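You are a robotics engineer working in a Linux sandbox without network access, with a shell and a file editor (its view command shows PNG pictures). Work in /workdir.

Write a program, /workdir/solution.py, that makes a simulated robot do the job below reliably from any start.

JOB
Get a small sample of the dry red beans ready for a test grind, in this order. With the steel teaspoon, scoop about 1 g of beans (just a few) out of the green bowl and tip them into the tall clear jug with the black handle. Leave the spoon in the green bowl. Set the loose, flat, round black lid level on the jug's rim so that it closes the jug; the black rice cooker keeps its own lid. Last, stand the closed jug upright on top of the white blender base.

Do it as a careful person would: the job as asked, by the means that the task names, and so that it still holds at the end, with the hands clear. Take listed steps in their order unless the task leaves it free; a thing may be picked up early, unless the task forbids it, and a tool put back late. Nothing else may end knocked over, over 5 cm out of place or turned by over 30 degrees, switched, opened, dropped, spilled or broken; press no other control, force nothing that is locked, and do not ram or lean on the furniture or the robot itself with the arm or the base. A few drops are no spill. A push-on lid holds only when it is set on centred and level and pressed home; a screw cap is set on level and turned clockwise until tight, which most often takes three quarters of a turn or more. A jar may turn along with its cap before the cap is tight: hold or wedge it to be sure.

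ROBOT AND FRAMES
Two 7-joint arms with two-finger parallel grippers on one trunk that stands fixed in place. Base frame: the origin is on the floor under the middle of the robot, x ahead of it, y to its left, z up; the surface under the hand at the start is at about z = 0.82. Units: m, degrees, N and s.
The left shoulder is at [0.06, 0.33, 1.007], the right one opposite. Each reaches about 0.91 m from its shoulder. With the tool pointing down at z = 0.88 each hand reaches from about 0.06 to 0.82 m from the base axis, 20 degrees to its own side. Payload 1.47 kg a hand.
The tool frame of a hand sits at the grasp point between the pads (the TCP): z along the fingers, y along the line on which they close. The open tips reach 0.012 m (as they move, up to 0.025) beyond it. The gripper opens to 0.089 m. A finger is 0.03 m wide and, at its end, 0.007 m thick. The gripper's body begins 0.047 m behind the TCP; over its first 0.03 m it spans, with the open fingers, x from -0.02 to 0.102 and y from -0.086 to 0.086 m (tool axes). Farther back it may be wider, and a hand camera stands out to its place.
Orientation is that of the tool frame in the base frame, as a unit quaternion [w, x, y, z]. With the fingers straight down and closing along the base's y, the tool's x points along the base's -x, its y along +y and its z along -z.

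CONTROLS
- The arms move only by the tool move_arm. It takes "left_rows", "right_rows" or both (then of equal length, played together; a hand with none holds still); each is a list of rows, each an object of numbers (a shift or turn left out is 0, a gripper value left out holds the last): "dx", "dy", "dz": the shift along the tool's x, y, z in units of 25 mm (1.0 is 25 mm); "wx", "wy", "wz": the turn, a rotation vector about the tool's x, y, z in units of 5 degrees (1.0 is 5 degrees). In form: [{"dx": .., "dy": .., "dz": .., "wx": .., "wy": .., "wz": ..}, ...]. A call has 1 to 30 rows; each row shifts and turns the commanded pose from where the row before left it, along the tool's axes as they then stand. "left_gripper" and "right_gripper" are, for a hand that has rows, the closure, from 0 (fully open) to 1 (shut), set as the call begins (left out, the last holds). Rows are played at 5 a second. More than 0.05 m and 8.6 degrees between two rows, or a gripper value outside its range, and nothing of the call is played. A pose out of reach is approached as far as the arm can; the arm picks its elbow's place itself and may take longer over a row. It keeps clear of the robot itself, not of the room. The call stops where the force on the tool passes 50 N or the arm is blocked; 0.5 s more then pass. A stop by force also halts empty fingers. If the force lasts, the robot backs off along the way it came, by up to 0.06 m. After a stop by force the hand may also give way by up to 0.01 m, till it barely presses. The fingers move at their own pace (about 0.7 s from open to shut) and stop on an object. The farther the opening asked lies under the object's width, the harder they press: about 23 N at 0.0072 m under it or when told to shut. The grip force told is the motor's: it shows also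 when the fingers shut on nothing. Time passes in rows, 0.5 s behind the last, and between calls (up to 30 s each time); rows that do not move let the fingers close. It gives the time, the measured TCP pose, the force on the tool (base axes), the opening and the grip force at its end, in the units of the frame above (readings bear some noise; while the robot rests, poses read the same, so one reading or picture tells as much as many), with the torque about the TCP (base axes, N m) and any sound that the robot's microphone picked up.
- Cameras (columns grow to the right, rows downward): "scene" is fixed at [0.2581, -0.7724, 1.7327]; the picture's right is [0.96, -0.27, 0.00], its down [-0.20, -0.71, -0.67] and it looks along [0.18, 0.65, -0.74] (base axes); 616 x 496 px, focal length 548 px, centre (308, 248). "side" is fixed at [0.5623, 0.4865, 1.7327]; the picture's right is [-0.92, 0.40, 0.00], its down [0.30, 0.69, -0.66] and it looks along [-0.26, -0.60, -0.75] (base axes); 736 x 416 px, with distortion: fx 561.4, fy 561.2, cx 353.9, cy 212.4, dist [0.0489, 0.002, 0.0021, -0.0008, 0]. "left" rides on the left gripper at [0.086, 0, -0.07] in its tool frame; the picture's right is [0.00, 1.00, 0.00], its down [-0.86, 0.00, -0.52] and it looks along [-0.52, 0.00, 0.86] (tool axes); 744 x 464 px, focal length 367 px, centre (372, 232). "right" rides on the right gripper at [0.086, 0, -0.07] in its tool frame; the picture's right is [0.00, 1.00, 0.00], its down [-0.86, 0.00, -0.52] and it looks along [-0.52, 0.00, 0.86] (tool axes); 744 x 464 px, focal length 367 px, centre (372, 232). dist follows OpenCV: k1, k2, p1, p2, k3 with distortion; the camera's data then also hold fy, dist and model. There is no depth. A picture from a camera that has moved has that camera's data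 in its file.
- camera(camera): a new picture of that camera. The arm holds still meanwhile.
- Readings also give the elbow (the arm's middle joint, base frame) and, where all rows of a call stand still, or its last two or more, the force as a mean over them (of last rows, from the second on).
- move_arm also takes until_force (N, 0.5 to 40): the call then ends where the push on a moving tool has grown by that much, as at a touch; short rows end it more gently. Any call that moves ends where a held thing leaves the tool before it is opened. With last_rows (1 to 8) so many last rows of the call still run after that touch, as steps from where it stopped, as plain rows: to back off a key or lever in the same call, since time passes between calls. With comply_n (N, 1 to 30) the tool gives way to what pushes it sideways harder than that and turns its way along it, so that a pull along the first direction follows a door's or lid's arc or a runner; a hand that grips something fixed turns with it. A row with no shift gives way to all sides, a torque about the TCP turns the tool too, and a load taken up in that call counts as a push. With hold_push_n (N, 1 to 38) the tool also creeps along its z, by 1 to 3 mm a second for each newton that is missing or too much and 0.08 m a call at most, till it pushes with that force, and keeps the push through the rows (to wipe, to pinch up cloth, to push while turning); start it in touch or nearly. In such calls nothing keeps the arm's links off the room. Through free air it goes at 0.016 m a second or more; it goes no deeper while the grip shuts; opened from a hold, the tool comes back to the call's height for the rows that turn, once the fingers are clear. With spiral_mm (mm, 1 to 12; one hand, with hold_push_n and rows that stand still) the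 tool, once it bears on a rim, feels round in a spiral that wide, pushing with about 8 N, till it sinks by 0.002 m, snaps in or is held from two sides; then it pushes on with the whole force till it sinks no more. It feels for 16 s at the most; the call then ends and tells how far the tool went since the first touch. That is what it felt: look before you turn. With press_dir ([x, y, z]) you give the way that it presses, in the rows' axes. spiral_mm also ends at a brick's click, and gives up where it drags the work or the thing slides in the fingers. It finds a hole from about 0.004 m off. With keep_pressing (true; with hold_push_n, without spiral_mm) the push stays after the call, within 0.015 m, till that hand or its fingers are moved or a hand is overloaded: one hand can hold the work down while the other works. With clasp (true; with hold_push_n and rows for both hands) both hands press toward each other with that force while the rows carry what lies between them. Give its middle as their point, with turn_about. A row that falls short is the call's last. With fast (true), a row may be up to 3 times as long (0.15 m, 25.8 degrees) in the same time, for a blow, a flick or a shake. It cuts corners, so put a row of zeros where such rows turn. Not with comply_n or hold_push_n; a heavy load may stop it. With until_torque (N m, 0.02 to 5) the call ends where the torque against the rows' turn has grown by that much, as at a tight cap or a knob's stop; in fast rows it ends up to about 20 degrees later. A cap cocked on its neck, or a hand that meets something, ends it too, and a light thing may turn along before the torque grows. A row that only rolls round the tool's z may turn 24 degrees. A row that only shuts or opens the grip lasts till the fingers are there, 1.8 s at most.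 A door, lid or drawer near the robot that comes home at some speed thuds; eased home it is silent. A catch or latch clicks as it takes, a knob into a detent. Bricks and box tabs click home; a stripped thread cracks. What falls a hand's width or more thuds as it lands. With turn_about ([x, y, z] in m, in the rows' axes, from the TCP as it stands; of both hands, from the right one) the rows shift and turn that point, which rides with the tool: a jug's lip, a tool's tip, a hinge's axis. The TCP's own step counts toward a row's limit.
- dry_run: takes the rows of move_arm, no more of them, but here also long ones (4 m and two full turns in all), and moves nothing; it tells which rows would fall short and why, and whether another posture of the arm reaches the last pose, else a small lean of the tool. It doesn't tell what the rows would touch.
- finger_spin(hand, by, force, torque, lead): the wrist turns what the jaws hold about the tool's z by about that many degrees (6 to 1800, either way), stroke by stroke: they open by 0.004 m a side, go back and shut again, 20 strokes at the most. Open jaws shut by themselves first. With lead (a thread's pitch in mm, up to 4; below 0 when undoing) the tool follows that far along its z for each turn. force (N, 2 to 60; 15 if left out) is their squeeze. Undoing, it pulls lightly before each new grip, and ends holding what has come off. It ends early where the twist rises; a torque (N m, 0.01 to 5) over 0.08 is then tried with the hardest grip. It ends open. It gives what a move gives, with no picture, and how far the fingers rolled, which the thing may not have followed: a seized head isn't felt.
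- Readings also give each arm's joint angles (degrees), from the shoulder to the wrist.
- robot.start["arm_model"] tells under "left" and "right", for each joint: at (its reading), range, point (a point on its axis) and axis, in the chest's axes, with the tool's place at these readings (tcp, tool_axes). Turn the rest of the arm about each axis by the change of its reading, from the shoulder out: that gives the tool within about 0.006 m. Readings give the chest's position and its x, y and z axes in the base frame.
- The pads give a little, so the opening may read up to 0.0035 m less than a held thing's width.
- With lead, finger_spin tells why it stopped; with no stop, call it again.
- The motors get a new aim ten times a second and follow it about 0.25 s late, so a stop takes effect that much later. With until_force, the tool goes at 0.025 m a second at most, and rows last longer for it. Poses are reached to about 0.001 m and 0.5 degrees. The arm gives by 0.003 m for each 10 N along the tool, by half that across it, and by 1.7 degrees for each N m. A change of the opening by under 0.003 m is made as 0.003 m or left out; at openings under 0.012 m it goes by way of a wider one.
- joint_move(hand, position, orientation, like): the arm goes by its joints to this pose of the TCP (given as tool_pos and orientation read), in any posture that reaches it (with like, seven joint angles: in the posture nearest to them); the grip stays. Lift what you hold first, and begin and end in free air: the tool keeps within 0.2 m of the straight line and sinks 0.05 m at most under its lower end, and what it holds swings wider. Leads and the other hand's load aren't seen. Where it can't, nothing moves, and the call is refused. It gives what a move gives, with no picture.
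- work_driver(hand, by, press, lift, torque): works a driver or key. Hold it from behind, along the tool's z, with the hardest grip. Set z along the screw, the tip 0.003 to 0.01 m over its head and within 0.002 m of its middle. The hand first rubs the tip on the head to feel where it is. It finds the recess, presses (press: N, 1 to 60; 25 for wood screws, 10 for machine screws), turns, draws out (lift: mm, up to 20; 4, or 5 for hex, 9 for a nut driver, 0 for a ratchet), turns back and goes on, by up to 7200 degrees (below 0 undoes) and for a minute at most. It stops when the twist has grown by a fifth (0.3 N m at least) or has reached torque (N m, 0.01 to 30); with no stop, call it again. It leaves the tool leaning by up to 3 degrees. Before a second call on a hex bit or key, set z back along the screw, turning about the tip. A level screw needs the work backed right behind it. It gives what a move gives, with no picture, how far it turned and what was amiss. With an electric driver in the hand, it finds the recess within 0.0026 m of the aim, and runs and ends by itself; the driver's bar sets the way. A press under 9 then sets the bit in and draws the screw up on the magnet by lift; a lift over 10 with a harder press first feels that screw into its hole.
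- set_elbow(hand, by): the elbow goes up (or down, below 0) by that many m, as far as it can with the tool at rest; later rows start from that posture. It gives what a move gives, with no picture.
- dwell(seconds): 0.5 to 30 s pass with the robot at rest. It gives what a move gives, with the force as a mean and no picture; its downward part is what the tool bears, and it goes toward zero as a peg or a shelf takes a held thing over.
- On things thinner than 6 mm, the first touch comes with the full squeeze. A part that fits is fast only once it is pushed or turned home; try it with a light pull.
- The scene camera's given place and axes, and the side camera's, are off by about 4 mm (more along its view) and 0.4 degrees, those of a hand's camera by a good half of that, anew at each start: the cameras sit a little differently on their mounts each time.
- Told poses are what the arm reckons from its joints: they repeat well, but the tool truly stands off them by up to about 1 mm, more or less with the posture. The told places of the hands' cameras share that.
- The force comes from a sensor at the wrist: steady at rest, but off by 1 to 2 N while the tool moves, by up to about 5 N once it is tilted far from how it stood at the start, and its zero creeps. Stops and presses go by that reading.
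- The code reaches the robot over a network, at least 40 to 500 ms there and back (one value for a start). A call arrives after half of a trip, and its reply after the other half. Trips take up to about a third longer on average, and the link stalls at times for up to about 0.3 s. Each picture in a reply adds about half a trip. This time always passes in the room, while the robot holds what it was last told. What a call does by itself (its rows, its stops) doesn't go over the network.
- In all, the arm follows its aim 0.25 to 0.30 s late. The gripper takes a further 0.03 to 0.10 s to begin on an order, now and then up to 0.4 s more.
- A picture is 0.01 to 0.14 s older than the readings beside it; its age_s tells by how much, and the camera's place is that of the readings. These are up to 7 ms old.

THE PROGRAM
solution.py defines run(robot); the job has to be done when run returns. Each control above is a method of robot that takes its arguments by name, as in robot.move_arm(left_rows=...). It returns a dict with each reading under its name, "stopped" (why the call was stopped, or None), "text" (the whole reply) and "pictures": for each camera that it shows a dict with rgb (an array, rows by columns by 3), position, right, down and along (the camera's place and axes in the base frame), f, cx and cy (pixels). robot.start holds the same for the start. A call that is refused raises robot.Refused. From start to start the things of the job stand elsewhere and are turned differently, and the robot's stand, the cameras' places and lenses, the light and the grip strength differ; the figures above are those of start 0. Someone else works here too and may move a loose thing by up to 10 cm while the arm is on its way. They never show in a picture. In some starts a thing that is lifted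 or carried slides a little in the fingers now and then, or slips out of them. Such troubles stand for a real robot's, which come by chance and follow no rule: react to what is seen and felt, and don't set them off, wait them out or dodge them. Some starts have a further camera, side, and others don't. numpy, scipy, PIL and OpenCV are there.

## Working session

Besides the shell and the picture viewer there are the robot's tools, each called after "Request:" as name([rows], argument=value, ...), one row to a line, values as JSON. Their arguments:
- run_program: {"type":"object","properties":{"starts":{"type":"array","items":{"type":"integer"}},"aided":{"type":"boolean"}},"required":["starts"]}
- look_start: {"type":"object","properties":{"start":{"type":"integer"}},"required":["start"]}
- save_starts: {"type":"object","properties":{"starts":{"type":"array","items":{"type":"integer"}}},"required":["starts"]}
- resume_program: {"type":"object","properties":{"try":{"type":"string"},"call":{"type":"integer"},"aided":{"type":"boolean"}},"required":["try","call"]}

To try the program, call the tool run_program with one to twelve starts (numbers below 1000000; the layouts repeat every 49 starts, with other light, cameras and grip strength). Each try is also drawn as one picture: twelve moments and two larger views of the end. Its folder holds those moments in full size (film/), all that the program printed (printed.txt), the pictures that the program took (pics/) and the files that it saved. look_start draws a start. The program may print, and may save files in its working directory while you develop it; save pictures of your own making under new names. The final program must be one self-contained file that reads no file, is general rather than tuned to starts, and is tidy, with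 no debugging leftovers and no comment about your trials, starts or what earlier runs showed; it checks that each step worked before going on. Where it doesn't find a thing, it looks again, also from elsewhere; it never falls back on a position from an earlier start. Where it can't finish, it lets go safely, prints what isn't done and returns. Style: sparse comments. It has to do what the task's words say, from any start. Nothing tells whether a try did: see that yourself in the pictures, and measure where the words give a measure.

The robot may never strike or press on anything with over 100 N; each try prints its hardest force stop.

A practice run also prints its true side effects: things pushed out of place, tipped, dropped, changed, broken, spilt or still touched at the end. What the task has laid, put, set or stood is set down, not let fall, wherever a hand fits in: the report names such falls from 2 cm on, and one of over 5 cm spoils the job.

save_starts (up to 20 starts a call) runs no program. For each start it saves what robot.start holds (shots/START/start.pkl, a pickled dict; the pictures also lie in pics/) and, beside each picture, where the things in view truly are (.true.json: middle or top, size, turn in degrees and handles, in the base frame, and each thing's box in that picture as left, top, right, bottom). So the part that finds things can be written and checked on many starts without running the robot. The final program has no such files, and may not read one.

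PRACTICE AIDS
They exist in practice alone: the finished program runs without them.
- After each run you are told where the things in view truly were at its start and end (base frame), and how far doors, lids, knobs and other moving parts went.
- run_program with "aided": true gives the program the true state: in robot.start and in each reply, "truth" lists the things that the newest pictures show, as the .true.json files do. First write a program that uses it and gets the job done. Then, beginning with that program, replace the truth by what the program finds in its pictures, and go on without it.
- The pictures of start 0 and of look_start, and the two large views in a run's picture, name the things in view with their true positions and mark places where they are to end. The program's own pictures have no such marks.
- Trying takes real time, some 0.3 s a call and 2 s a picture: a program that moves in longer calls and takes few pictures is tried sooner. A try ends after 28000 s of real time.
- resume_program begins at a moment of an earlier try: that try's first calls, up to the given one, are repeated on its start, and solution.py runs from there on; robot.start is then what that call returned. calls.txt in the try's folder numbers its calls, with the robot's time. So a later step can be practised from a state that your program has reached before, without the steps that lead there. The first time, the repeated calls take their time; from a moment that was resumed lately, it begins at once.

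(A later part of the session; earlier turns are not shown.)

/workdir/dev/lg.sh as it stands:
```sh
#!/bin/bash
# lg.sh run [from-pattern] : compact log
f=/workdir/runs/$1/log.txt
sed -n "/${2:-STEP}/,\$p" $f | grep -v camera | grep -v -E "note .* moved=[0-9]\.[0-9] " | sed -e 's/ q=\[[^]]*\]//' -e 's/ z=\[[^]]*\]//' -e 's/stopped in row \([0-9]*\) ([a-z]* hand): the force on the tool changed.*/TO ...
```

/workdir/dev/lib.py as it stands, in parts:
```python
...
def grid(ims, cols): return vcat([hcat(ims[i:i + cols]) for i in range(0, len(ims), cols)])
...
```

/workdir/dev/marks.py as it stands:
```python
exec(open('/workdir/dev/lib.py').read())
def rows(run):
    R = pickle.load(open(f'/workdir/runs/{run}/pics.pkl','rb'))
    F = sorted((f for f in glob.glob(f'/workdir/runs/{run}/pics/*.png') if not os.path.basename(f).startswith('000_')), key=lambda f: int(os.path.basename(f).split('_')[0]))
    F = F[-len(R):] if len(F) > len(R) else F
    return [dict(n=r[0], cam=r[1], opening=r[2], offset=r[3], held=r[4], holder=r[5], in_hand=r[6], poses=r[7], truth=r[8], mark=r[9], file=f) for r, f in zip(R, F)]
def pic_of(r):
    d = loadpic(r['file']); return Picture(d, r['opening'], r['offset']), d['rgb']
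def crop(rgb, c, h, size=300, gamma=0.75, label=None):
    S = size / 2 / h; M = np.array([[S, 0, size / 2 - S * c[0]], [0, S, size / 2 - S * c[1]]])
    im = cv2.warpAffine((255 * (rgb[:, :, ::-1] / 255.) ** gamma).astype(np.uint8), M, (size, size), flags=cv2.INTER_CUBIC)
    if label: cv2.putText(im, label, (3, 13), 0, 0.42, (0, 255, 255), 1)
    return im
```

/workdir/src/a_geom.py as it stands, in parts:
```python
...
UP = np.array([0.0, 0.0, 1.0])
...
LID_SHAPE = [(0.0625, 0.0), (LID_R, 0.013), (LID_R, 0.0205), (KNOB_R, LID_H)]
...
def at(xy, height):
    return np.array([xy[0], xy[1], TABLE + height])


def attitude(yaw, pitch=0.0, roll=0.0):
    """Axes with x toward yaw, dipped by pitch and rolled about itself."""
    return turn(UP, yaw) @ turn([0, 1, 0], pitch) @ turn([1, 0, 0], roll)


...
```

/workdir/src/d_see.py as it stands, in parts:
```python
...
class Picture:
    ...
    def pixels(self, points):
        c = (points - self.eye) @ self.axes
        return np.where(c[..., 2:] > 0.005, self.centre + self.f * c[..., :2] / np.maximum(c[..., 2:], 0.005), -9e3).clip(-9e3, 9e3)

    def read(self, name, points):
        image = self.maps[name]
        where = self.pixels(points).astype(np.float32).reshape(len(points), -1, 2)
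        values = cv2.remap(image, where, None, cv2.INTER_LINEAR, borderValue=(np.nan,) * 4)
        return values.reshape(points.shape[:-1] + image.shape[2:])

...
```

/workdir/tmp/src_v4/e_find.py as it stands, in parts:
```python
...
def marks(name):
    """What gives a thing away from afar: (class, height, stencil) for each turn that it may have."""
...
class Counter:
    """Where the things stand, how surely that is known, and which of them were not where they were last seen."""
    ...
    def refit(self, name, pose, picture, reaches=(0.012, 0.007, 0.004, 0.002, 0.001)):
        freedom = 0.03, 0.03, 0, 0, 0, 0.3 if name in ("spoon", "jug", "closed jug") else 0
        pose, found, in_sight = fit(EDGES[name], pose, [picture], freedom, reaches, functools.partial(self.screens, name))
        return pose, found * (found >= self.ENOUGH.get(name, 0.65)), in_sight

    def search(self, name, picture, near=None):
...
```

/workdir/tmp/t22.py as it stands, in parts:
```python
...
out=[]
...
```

```bash
cd /workdir; cat > tmp/t31.py <<'EOF'
exec(open('/workdir/dev/marks.py').read())
base=list(LID_SHAPE[1:]); out=[]
for run in ('025_start13','025_start16','025_start27','025_start11','025_start14'):
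    for r in rows(run)[:90:2]:
        t=r['truth'].get('blender lid')
        if not t or t['centre'][2]>0.85 or 'lid' not in r['poses']: continue
        pic,rgb=pic_of(r); true=at(t['centre'],0),attitude(0); c=Counter(); c.poses=r['poses']; row=[]
        for shape in (base,[(0.0625,0)]+base):
            LID_SHAPE[:]=shape
            pose,f,s=c.refit('lid',true,pic); row+=[1000*np.linalg.norm(pose[0]-true[0]),f,s]
        ray=pic.eye-true[0]
        if row[2]>0.3: out.append((run[-2:],r['n'],np.linalg.norm(ray),np.degrees(np.arcsin(ray[2]/np.linalg.norm(ray))),*row))
for lo,hi in ((0,35),(35,45),(45,55),(55,90)):
    a=np.array([o[2:] for o in out if lo<=o[3]<hi])
    if len(a): print(lo,hi,len(a),'old',np.percentile(a[a[:,3]>0,2],[50,90,100]).round(1),(a[:,3]>0).mean().round(2),'new',np.percentile(a[a[:,6]>0,5],[50,90,100]).round(1),(a[:,6]>0).mean().round(2))
for o in sorted(out,key=lambda o:-max(o[4]*(o[5]>0),o[7]*(o[8]>0)))[:8]: print(o[0],o[1],np.round(o[2:],2))
EOF
OMP_NUM_THREADS=1 python3 tmp/t31.py
```

```text
0 35 37 old [12.8 20.5 31.7] 0.76 new [10.8 27.2 31.7] 0.7
35 45 22 old [10.  13.4 14.4] 0.95 new [10.5 14.9 18.2] 0.91
45 55 18 old [ 6.4  9.1 10. ] 0.94 new [ 6.4  9.1 10. ] 0.94
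55 90 15 old [2.6 4.1 6. ] 1.0 new [2.6 4.1 6. ] 1.0
27 82 [ 0.34 14.06 31.72  0.79  0.47 31.72  0.79  0.47]
14 77 [ 0.37 14.18 26.71  0.77  0.52 28.4   0.74  0.52]
27 62 [ 1.   26.83 21.27  0.75  0.53 27.88  0.73  0.55]
27 109 [ 1.   26.84 19.68  1.    0.52 26.53  1.    0.55]
27 59 [ 1.   26.84 20.11  0.94  0.53 10.39  0.94  0.57]
27 56 [ 1.   26.84 19.39  1.    0.52 13.27  1.    0.57]
27 91 [ 1.   26.84 19.26  1.    0.52 12.24  0.97  0.57]
27 98 [ 1.   26.83 18.83  1.    0.52 11.09  1.    0.57]
```

```bash
cd /workdir; dev/lg.sh 025_start27 'STEP standing' 250 | head -14; grep "\[39[1-5]\]" runs/025_start27/log.txt | grep -v camera | sed 's/.*\(p=\[[^]]*\]\).*\(z=\[[^]]*\]\).*\(q=.*\)/\1 \2 \3/'; echo; dev/lg.sh 025_start29 'STEP' 200 | head -22; echo; dev/lg.sh 025_start11 'STEP standing' 235 | grep -v "dwell\|n=1  p" | head -34
```

```text
STEP standing the jug on the base 0
best put the jug on the base ('right',-1,6,0,0.19,0) 0.1
[391] 652.9 r n=1 {'right_gripper': 0.6404494382022472} p=[0.4694,0.1601,1.1086] w=0.0317/0.0 F=[0.35,0.07,-0.8] T=[-0.01,0.07,0.01]  
[392] 656.2 r n=12  p=[0.375,0.2549,1.1105] w=0.0317/0.1 F=[0.8,0.6,-0.4] T=[0.04,-0.05,-0.05]  
[395] 657.8 r n=15 {uf: 4} p=[0.3754,0.2546,1.1102] w=0.0317/0.1 F=[1.0,0.6,-0.4] T=[0.04,-0.06,-0.03]  
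TROUBLE the right hand did not get where it should (out of reach)
STEP standing the jug on the base 1
best put the jug on the base ('right',-1,6,0,0.19,0) 0.1
[396] 662.4 r n=1 {'right_gripper': 0.6404494382022472} p=[0.3754,0.2546,1.1102] w=0.0317/0.1 F=[0.92,0.53,-0.51] T=[0.04,-0.06,-0.02]  
[397] 663.3 r n=1  p=[0.3754,0.2546,1.1102] w=0.0317/0.1 F=[0.9,0.6,-0.5] T=[0.05,-0.07,-0.04]  
[400] 665.0 r n=15 {uf: 4} p=[0.3754,0.2546,1.1102] w=0.0317/0.1 F=[1.0,0.6,-0.5] T=[0.05,-0.07,-0.05]  
TROUBLE the right hand did not get where it should (out of reach)
STEP standing the jug on the base 2
best put the jug on the base ('right',-1,6,0,0.19,-35) 0.04
p=[0.4694, 0.1601, 1.1086] z=[0.01, 0.27, -0.96] q=[39, 25, 11, 65, 5, 78, -42]  
p=[0.375, 0.2549, 1.1105] z=[0.95, 0.32, -0.04] q=[70, 15, 8, 106, -107, 64, 123]  
p=[0.3754, 0.2546, 1.1102] z=[0.95, 0.32, -0.04] q=[70, 15, 8, 106, -107, 64, 123]  

STEP finding the things 0
[1] 5.3 joint l n=0  p=[0.2703,0.4795,1.2198] w=0.0888/0.1 F=[-0.3,0.1,-0.2] T=[-0.01,-0.05,0.01] like_err=1  
[2] 10.4 joint r n=0  p=[0.2699,-0.4802,1.2191] w=0.0888/0.0 F=[0.1,-0.1,0.0] T=[0.03,0.01,0.01] like_err=1  
note bowl [0.5116,-0.0607] 0 f=1.00 s=1.00 doubt=4.0 moved=-1.0 err=[3.6,-0.7]
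note jug [0.531,0.146] 1 f=0.91 s=1.00 doubt=3.8 moved=-1.0 err=[2.0,-0.6],0.1
note lid [0.4215,-0.323] 0 f=1.00 s=1.00 doubt=3.7 moved=-1.0 err=[5.5,1.0]
note base [0.8052,0.0132] 0 f=0.73 s=0.92 doubt=12.3 moved=-1.0 err=[3.2,3.2]
note cooker [0.7845,0.3103] 0 f=0.70 s=0.78 doubt=9.1 moved=-1.0
note yellow [0.4483,0.29] 18 f=1.00 s=1.00 doubt=11.4 moved=-1.0
note blue [0.5518,0.4198] 18 f=0.97 s=1.00 doubt=4.4 moved=-1.0
note red [0.447,0.5488] 18 f=1.00 s=0.82 doubt=18.8 moved=-1.0
note spoon [0.2993,0.2062] -140 f=1.00 s=0.81 doubt=3.3 moved=-1.0 err=[3.3,-0.8],0.2
note base [0.8096,0.003] 0 f=0.64 s=0.69 doubt=14.7 moved=11.1 err=[7.6,-7.0]
poor jug [0.527 0.145 0.82 ] 0.65 0.0115
missing jug
note base [0.8051,0.0131] 0 f=0.73 s=0.92 doubt=12.3 moved=10.9 err=[3.1,3.1]
STEP tipping the beans into the jug 0
best scoop and tip the beans (30,(30,35,85)) 0.65
best take the spoon for scooping ('left',25,15) 0.7
[6] 21.5 l n=1 {'left_gripper': 0.7752808988764045} p=[0.2703,0.4797,1.2196] w=0.0204/0.0 F=[-0.1,-0.02,0.03] T=[0.0,-0.03,0.01]  
[7] 25.6 joint l n=0  p=[0.3198,0.2232,1.0903] w=0.0204/0.0 F=[-0.2,0.1,-0.1] T=[-0.02,-0.04,0.03] like_err=2  
poor jug [0.526 0.144 0.82 ] 0.62 0.0118

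STEP standing the jug on the base 0
best put the jug on the base ('right',-1,6,0,0.19,0) 0.62
[124] 239.1 r n=1 {'right_gripper': 0.6404494382022472} p=[0.5198,-0.0056,1.1088] w=0.032/0.0 F=[0.3,0.13,0.36] T=[-0.01,0.05,-0.01]  
[125] 243.2 r n=15  p=[0.4044,-0.063,1.1107] w=0.032/0.1 F=[-0.1,-0.1,-0.1] T=[0.02,0.01,-0.01]  
[128] 251.7 r n=15 {uf: 4} p=[0.4039,-0.0622,0.9684] w=0.032/0.1 F=[-0.7,0.2,0.5] T=[-0.06,0.02,-0.11]  
[131] 256.5 r n=6 {uf: 4} p=[0.4108,-0.0086,0.9679] w=0.032/0.0 F=[-0.6,-0.2,0.3] T=[-0.03,0.03,-0.08]  
[133] 259.9 r n=1 {'right_gripper': 1.0} p=[0.4113,-0.0091,0.9679] w=0.0189/28.0 F=[0.28,-0.05,0.54] T=[-0.12,0.06,-0.08]  
[135] 263.7 r n=11  p=[0.4108,-0.0098,1.0064] w=0.0189/27.9 F=[-0.6,-0.1,-7.9] T=[-0.11,0.83,-0.07]  
held closed jug f=0.82 s=0.63 shift=[-0.4,-0.7,1.2] turn=[-0.5,0.3,-0.1] at=[0.5193,-0.0043,0.8596] ypr=[179.6,0.2,-0.7] true=[0.494,-0.006,0.96] -180.0 tilt=1
[138] 266.9 l n=3  p=[0.2965,0.4836,1.2788] w=0.0888/0.1 F=[-1.5,-0.2,-0.5] T=[-0.01,-0.17,0.15]  
best carry the jug to the base (0.19,0) 0.7
[141] 271.8 r n=11  p=[0.4103,-0.0076,1.1573] w=0.0191/27.8 F=[-0.3,-0.1,-7.6] T=[-0.13,0.83,-0.04]  
held closed jug f=0.87 s=0.64 shift=[1.4,-0.5,-0.8] turn=[-0.1,-0.7,0.2] at=[0.518,-0.0019,1.01] ypr=[180.0,-0.3,-0.3] true=[0.494,-0.004,1.111] 180.0 tilt=1
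[146] 280.7 r n=21  p=[0.6953,-0.1058,1.157] w=0.0191/28.3 F=[-0.4,0.2,-7.9] T=[-0.09,0.83,-0.07]  
held closed jug f=0.83 s=0.64 shift=[1.7,-7.6,-1.0] turn=[-1.0,-0.8,2.6] at=[0.8026,-0.094,1.0095] ypr=[-178.0,-0.6,-1.0] true=[0.779,-0.103,1.111] 179.0 tilt=1
[149] 283.5 r n=2 {uf: 4} p=[0.6957,-0.1053,1.1478] w=0.0191/28.1 F=[-0.5,-0.2,-7.4] T=[-0.11,0.83,-0.07]  
held closed jug f=0.82 s=0.64 shift=[-0.2,-0.3,-0.5] turn=[-0.3,0.0,0.3] at=[0.8048,-0.0996,1.0005] ypr=[-179.6,-0.0,-0.1] true=[0.78,-0.107,1.102] 178.0 tilt=2
[152] 286.6 r n=2 {uf: 4} p=[0.6945,-0.1062,1.1312] w=0.0191/27.5 F=[-0.9,0.6,-7.5] T=[-0.09,0.82,-0.14]  
[154] 290.7 r n=20 {uf: 2} p=[0.6947,-0.1063,1.1187] w=0.0191/27.7 F=[-0.3,0.1,-6.2] T=[-0.07,0.69,-0.09]  TOUCH 8
[168] 310.5 r n=1 {'right_gripper': 0.595505617977528} p=[0.6914,-0.1076,1.1159] w=0.0363/0.0 F=[-0.27,0.11,0.28] T=[-0.12,0.04,-0.04]  
push 0.5
[170] 314.0 r n=5  p=[0.6834,-0.1568,1.1148] w=0.0363/0.1 F=[-0.8,-0.2,0.6] T=[-0.06,0.02,-0.12]  
note closed jug [0.8106,-0.1202] 174 f=0.93 s=1.00 doubt=15.9 moved=19.4 err=[4.8,-4.6],-0.1
TROUBLE the jug stands off the middle of the base
STEP standing the jug on the base 1
[173] 318.0 r n=3 {uf: 8} p=[0.6837,-0.157,1.1447] w=0.0363/0.1 F=[-0.4,0.0,0.6] T=[-0.08,0.03,-0.06]  
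best put the jug on the base ('right',-1,6,0,0.19,0) 0.62
[174] 320.3 r n=3 {uf: 8} p=[0.6836,-0.1571,1.1749] w=0.0363/0.1 F=[-0.7,0.5,0.6] T=[-0.09,0.03,-0.12]  
[175] 321.4 r n=1 {'right_gripper': 0.6404494382022472} p=[0.6837,-0.1571,1.1745] w=0.0324/0.1 F=[-0.67,0.43,0.58] T=[-0.08,0.04,-0.13]  
[176] 323.0 r n=2  p=[0.6908,-0.166,1.1097] w=0.0324/0.0 F=[-0.7,-0.1,0.6] T=[-0.09,0.04,-0.11]  
note closed jug [0.8046,-0.107] 179 f=0.65 s=0.57 doubt=3.4 moved=14.5 err=[-1.2,8.6],4.7
[179] 326.1 r n=2 {uf: 4} p=[0.6894,-0.1633,1.1181] w=0.0324/0.1 F=[-0.6,0.0,0.6] T=[-0.09,0.04,-0.09]  
[182] 330.9 r n=6 {uf: 4} p=[0.6969,-0.1079,1.118] w=0.0324/0.1 F=[-0.7,0.0,1.1] T=[-0.15,0.03,-0.1]  
[184] 333.7 r n=1 {'right_gripper': 1.0} p=[0.697,-0.1082,1.118] w=0.0189/28.0 F=[-0.61,0.17,1.07] T=[-0.14,0.04,-0.11]  
```

```bash
cd /workdir; grep -i -m3 "refus" runs/025_start14/calls.txt | cut -c1-300; grep -B4 -A1 -m1 "refused" runs/025_start14/log.txt | cut -c1-250; grep -B3 -m1 "refused" runs/025_start15/log.txt | cut -c1-250; grep -B3 -m1 "refused" runs/025_start16/log.txt | cut -c1-250; sed -n '/STEP tipping the beans into the jug 2/,+8p' runs/025_start14/log.txt | cut -c1-250;  grep -h "best scoop\|best take the spoon\|best tip" runs/025_start14/log.txt | cut -c8- | tr '\n' ';' | sed 's/scoop and tip the beans/S/g'; grep -h "slip \[" runs/025_start14/log.txt | tr -d '\n' | sed 's/   slip//g; s/, /,/g' | cut -c1-700
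```

```text
   slip [0.0, -6.0, 2.0] 0.59
   held spoon f=1.00 s=1.00 shift=[-0.9, -0.6, 0.5] turn=[-0.1, 0.1, -0.0] at=[0.4421, 0.129, 1.0604] ypr=[59.9, -9.0, 0.2] true=[0.441, 0.129, 1.068] 60.0 tilt=8 z=[1.051, 1.085]
   COUNT [0, 0] in jug 3
   best scoop and tip the beans (-30, (0, 35, 85)) 0.5
   refused [-38.  20.  85.  90.  21. 106.  21.]
   refused [-44.  15.  73.  97.   7.  83.  24.]
  [159] camera left
   held lid f=1.00 s=0.80 shift=[1.4, 0.2, 0.2] turn=[-0.2, -0.4, 0.1] at=[0.4374, -0.3852, 1.0671] ypr=[0.0, -0.8, 0.1] true=[0.436, -0.385, 1.085] -141.0 tilt=0 z=[1.065, 1.105]
   best put the lid on the jug (180,) 0.7
   refused [ 88. -11. -81. 114.  29.  89.  35.]
   held spoon f=1.00 s=1.00 shift=[-0.6, -0.2, 0.4] turn=[-0.0, 0.0, 0.2] at=[0.5189, 0.0689, 1.0603] ypr=[90.1, -8.0, -0.2] true=[0.519, 0.068, 1.067] 90.0 tilt=7 z=[1.052, 1.082]
   COUNT [0, 0] in jug 1
   best scoop and tip the beans (120, (90, 35, -85)) 0.61
   refused [ 79.   6. -39.  88. -14.  92. -80.]
STEP tipping the beans into the jug 2
  [296] 575.1 dwell r n=0 {'seconds': 0.6} p=[0.4364, 0.1214, 1.0877] z=[0.26, 0.39, -0.88] w=0.0068/24.4 F=[-0.52, -0.5, -1.09] T=[0.12, -0.1, -0.01] q=[-51, -32, 83, 104, 48, 58, -40]  
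   best scoop and tip the beans (120, (90, 35, -85)) 0.49
  [297] 582.2 move_ r n=10  p=[0.5355, -0.1953, 1.1098] z=[0.26, -0.38, -0.89] w=0.0068/24.9 F=[-0.8, -1.2, 0.9] T=[0.23, -0.06, 0.07] q=[-65, -22, 79, 101, -5, 74, -105]  
  [298] camera right
  [299] camera left
  [300] 586.5 move_ r n=8 {'until_force': 4} p=[0.5345, -0.1954, 1.0388] z=[0.25, -0.37, -0.89] w=0.0068/24.5 F=[-0.6, -0.9, 0.6] T=[0.19, -0.06, 0.06] q=[-64, -22, 81, 112, -4, 64, -102]  
  [301] camera right
  [302] camera left
 S (0, (0, 35, 85)) 0.56; take the spoon for scooping ('right', 12, 0) 0.38; S (-30, (0, 35, 85)) 0.61; tip the beans into the jug ((0, 35, 85),) 0.64; tip the beans into the jug ((0, 35, 85),) 0.64; S (60, (60, 35, 85)) 0.6; S (30, (30, 35, 85)) 0.52; S (0, (0, 35, 85)) 0.19; S (90, (90, 35, -85)) -0.15; S (60, (60, 35, 85)) 0.57; take the spoon for scooping ('right', 25, 15) 0.65; S (60, (60, 35, -85)) 0.6; S (120, (90, 35, -85)) 0.56; S (150, (90, 35, -85)) 0.56; S (90, (90, 35, -85)) 0.54; S (60, (60, 35, 85)) 0.58; tip the beans into the jug ((60, 35, 85),) 0.62; tip the beans into the jug ((60, 35, 85),) 0.7; S (-30, (0, 35, 85)) 0.5; S (-30, (0, 35, 85)) 0.5; S (120, (90, 35, -85)) 0.49; S (90, (90, 35, -85)) 0.53; [0.5,-1.5,-1.0] 0.71 [0.8,-1.5,-1.0] 0.62 [0.8,-1.5,-1.0] 0.57 [-24.0,9.0,17.0] 0.35 [5.5,3.0,-24.0] 0.33 [0.5,-3.0,0.0] 0.59 [0.3,-2.5,0.0] 0.63 [0.3,-2.5,0.0] 0.63 [0.3,-2.0,0.0] 0.58 [0.3,-2.0,0.0] 0.59 [0.5,-2.5,0.0] 0.64 [0.5,-3.5,0.0] 0.65 [-1.5,8.0,15.0] 0.4 [-1.5,8.0,15.0] 0.4 [0.3,-4.5,0.0] 0.6 [0.5,-5.0,0.0] 0.61 [0.5,-7.0,0.0] 0.53 [0.5,-7.0,0.0] 0.52 [0.3,-6.5,1.0] 0.61 [0.3,-6.5,1.0] 0.61 [0.5,-9.0,0.0] 0.57 [0.5,-9.0,0.0] 0.58 [0.0,-7.0,0.0] 0.64 [0.8,-9.0,-1.0] 0.57 [-0.5,-10.0,1.0] 0.53 [0.5,-10.5,1.0] 0.53 [0.3,-10.5,1.0] 0.69 [0.5,-11.0,0.0]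 0.64 [0.0,-1.5,-2.0] 0.61 [0.8,-0.5,-2.0] 0.62 [0.0,-0.5,-2.0] 0.58 [0.0,-1.5,-2.0] 0.61 [0.0,-1.5,-2.0] 0.61 [0.3,-1.5,-2.0] 0.67 [0
```

```bash
cd /workdir; cat > tmp/t32.py <<'EOF'
exec(open('/workdir/dev/marks.py').read())
# bowl close-ups: RUN N...
ims=[]
for a in sys.argv[1:]:
    run,ns=a.split(':'); R={r['n']:r for r in rows(run)}
    for n in map(int,ns.split(',')):
        r=R[max(k for k in R if k<=n and R[k]['cam']==R[k]['holder'])]; pic,rgb=pic_of(r); b=r['poses']['bowl'][0]+0.02*UP
        ims.append(crop(rgb,pic.pixels(b[None])[0],0.075*pic.f/np.linalg.norm(pic.eye-b),size=250,label=f"{run[-7:]} {r['n']}"))
cv2.imwrite('tmp/m.png',grid(ims,5))
EOF
python3 tmp/t32.py 025_start14:40,77,96,114,132,197,215,233,251,270 025_start14:48,83,102,120,203
```

```text
(no output)
```

View /workdir/tmp/m.png

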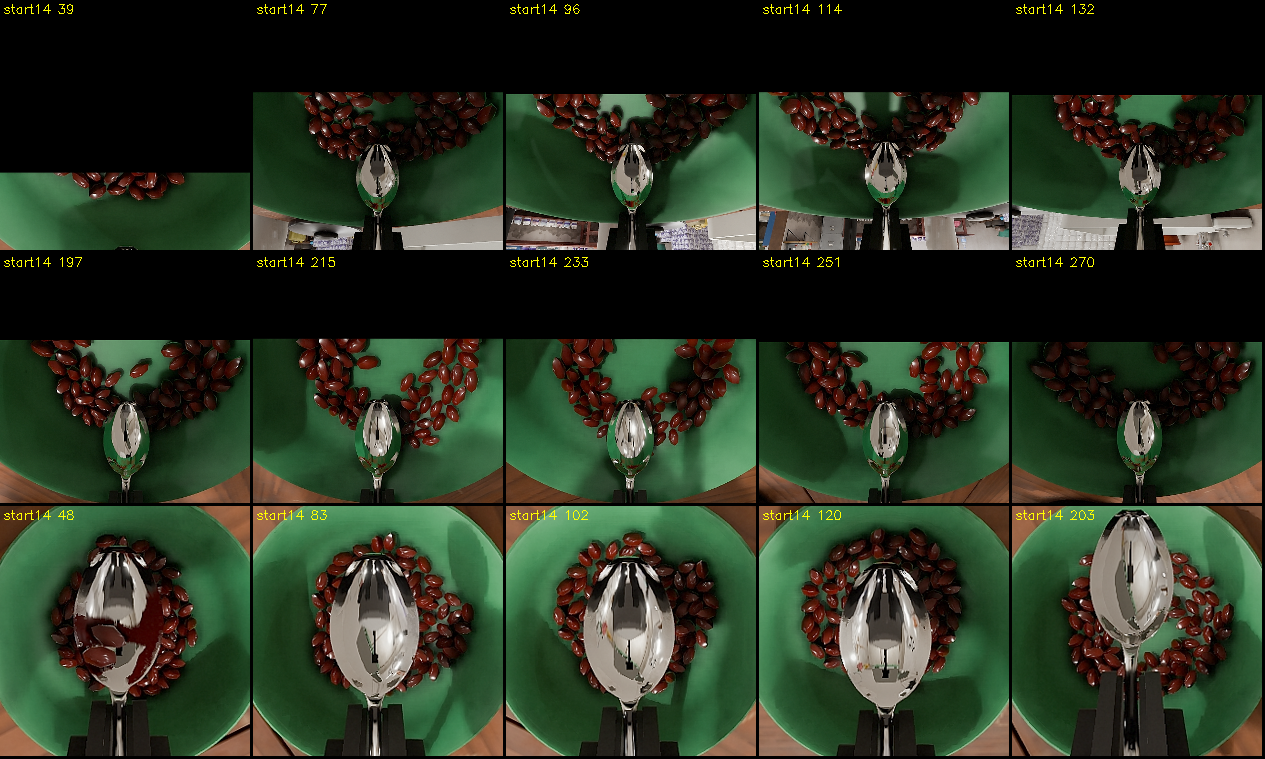

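```bash
cd /workdir; cat > tmp/t33.py <<'EOF'
import glob,re,sys
for f in sorted(sum([glob.glob(f'/workdir/runs/{p}_*/log.txt') for p in sys.argv[1:]],[])):
    out=[];yaw=None;slip=None;fresh=False;lean=''
    for l in open(f):
        if 'best take the spoon' in l: out.append('|L'+re.search(r"', (\d+)",l).group(1))
        if 'best scoop' in l: yaw=re.search(r'\((-?\d+),',l).group(1); fresh=True
        if l.startswith('   slip') and float(l.split()[-1])>0.46: slip=eval(l[8:l.index(']')+1])
        if 'COUNT' in l and fresh: out.append(f"{yaw}:{eval(l[9:l.index(']')+1])[-1]}({slip[0]:.0f},{slip[1]:.0f})" if slip else ''); fresh=False
    print(f.split('/')[3],*out)
EOF
python3 tmp/t33.py 020 025; sed -n '/\[77\]/,/\[83\]/p' runs/025_start14/log.txt | cut -c1-260
```

```text
020_start0 |L25 0:2(0,-8) -30:1(0,-10) 0:0(1,-14) |L25 -30:1(0,-7)
020_start1 |L35 0:4(-1,-4)
020_start3 |L12 120:3(0,-1) |L25 90:1(-4,1) |L25
020_start4 |L25 -30:3(0,-6) -60:2(-1,-6) -90:1(-6,-3) |L25
020_start6 |L35 0:4(-0,-6)
020_start7 |L12 |L25 -30:4(-1,-4) |L25
020_start8 |L25 |L25 0:5(-2,-3) 0:3(-2,-6) |L25 30:3(-2,-2) 0:2(-5,-6) |L25 0:3(-2,-2) |L25 0:4(-2,-4) 0:2(-5,-8) 0:1(-6,-8)
020_start9 |L25 0:2(-0,4) 30:2(-15,10) |L25
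025_start10 |L12 0:2(0,0) -30:3(0,0) -60:2(0,-2)
025_start11 |L25 0:4(1,-8)
025_start12 |L25 0:3(0,-4) -30:1(0,-8)
025_start13 |L18 0:4(1,-8)
025_start14 |L12 -30:2(1,-2) 60:0(0,-4) 30:0(0,-7) 0:0(0,-9) 90:0(0,-10) |L25 60:0(0,-2) 120:0(0,-2) 150:0(0,-4) 90:0(0,-6) 60:1(0,-6) 120:0(0,-7) 90:0(0,-10)
025_start15 |L25 |L25 0:4(-0,-6)
025_start16 |L25 |L25 90:5(0,-4) |L25 |L25 |L30 30:1(-1,-4) 120:2(-5,-4) |L25 0:0(-12,2) |L25 -30:0(-4,-2) |L25 0:2(-0,-4) -30:1(-6,-2) |L25
025_start2 |L25 0:3(-2,-2) -30:2(-6,-2) 0:0(-6,-4) -30:2(-6,-6) |L25 |L35
025_start27 |L12 0:5(1,-2) 30:0(1,-8) 60:1(1,-10) 90:1(1,-14) |L25 120:1(0,-5) 0:2(0,-6) -30:2(0,-8) -60:2(-0,-9) -90:1(-0,-11)
025_start29 |L25 |L25 |L25 |L30 |L25 |L18 |L25 |L12 |L30 |L25 |L18
025_start5 |L18 -30:3(0,-5) 120:3(-1,2) 150:2(-1,2)
025_start7 |L12 |L18 -30:4(-3,0) |L25
  [77] camera right
   slip [0.5, -3.5, 0.0] 0.65
   held spoon f=1.00 s=1.00 shift=[-1.1, 0.2, 0.4] turn=[-0.0, 0.1, -0.1] at=[0.4751, -0.2121, 0.884] ypr=[60.3, 43.8, 0.0] true=[0.478, -0.208, 0.889] 60.0 tilt=45 z=[0.834, 0.944]
  [78] 146.6 move_ r n=27  p=[0.4957, -0.1783, 0.9262] z=[0.08, 0.14, -0.99] w=0.0064/24.0 F=[-0.3, -0.2, -0.4] T=[0.03, -0.04, -0.01] q=[60, -5, -43, 130, 4, 47, -45]  
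  [79] 149.9 move_ r n=13  p=[0.4913, -0.183, 0.9439] z=[0.14, 0.25, -0.96] w=0.0064/24.5 F=[-0.5, -0.1, -0.7] T=[0.03, -0.07, -0.02] q=[58, -12, -43, 134, 5, 43, -48]  
  [80] 151.1 dwell r n=0 {'seconds': 0.6} p=[0.4912, -0.1828, 0.9438] z=[0.14, 0.25, -0.96] w=0.0064/24.0 F=[-0.55, -0.2, -0.73] T=[0.04, -0.07, -0.01] q=[58, -12, -43, 134, 5, 43, -48]  
  [81] camera right
   slip [-1.5, 8.0, 15.0] 0.4
  [82] 152.7 dwell r n=0 {'seconds': 0.6} p=[0.4912, -0.1828, 0.9439] z=[0.14, 0.25, -0.96] w=0.0064/24.1 F=[-0.55, -0.2, -0.72] T=[0.06, -0.08, -0.01] q=[58, -12, -43, 134, 5, 43, -48]  
  [83] camera right
```

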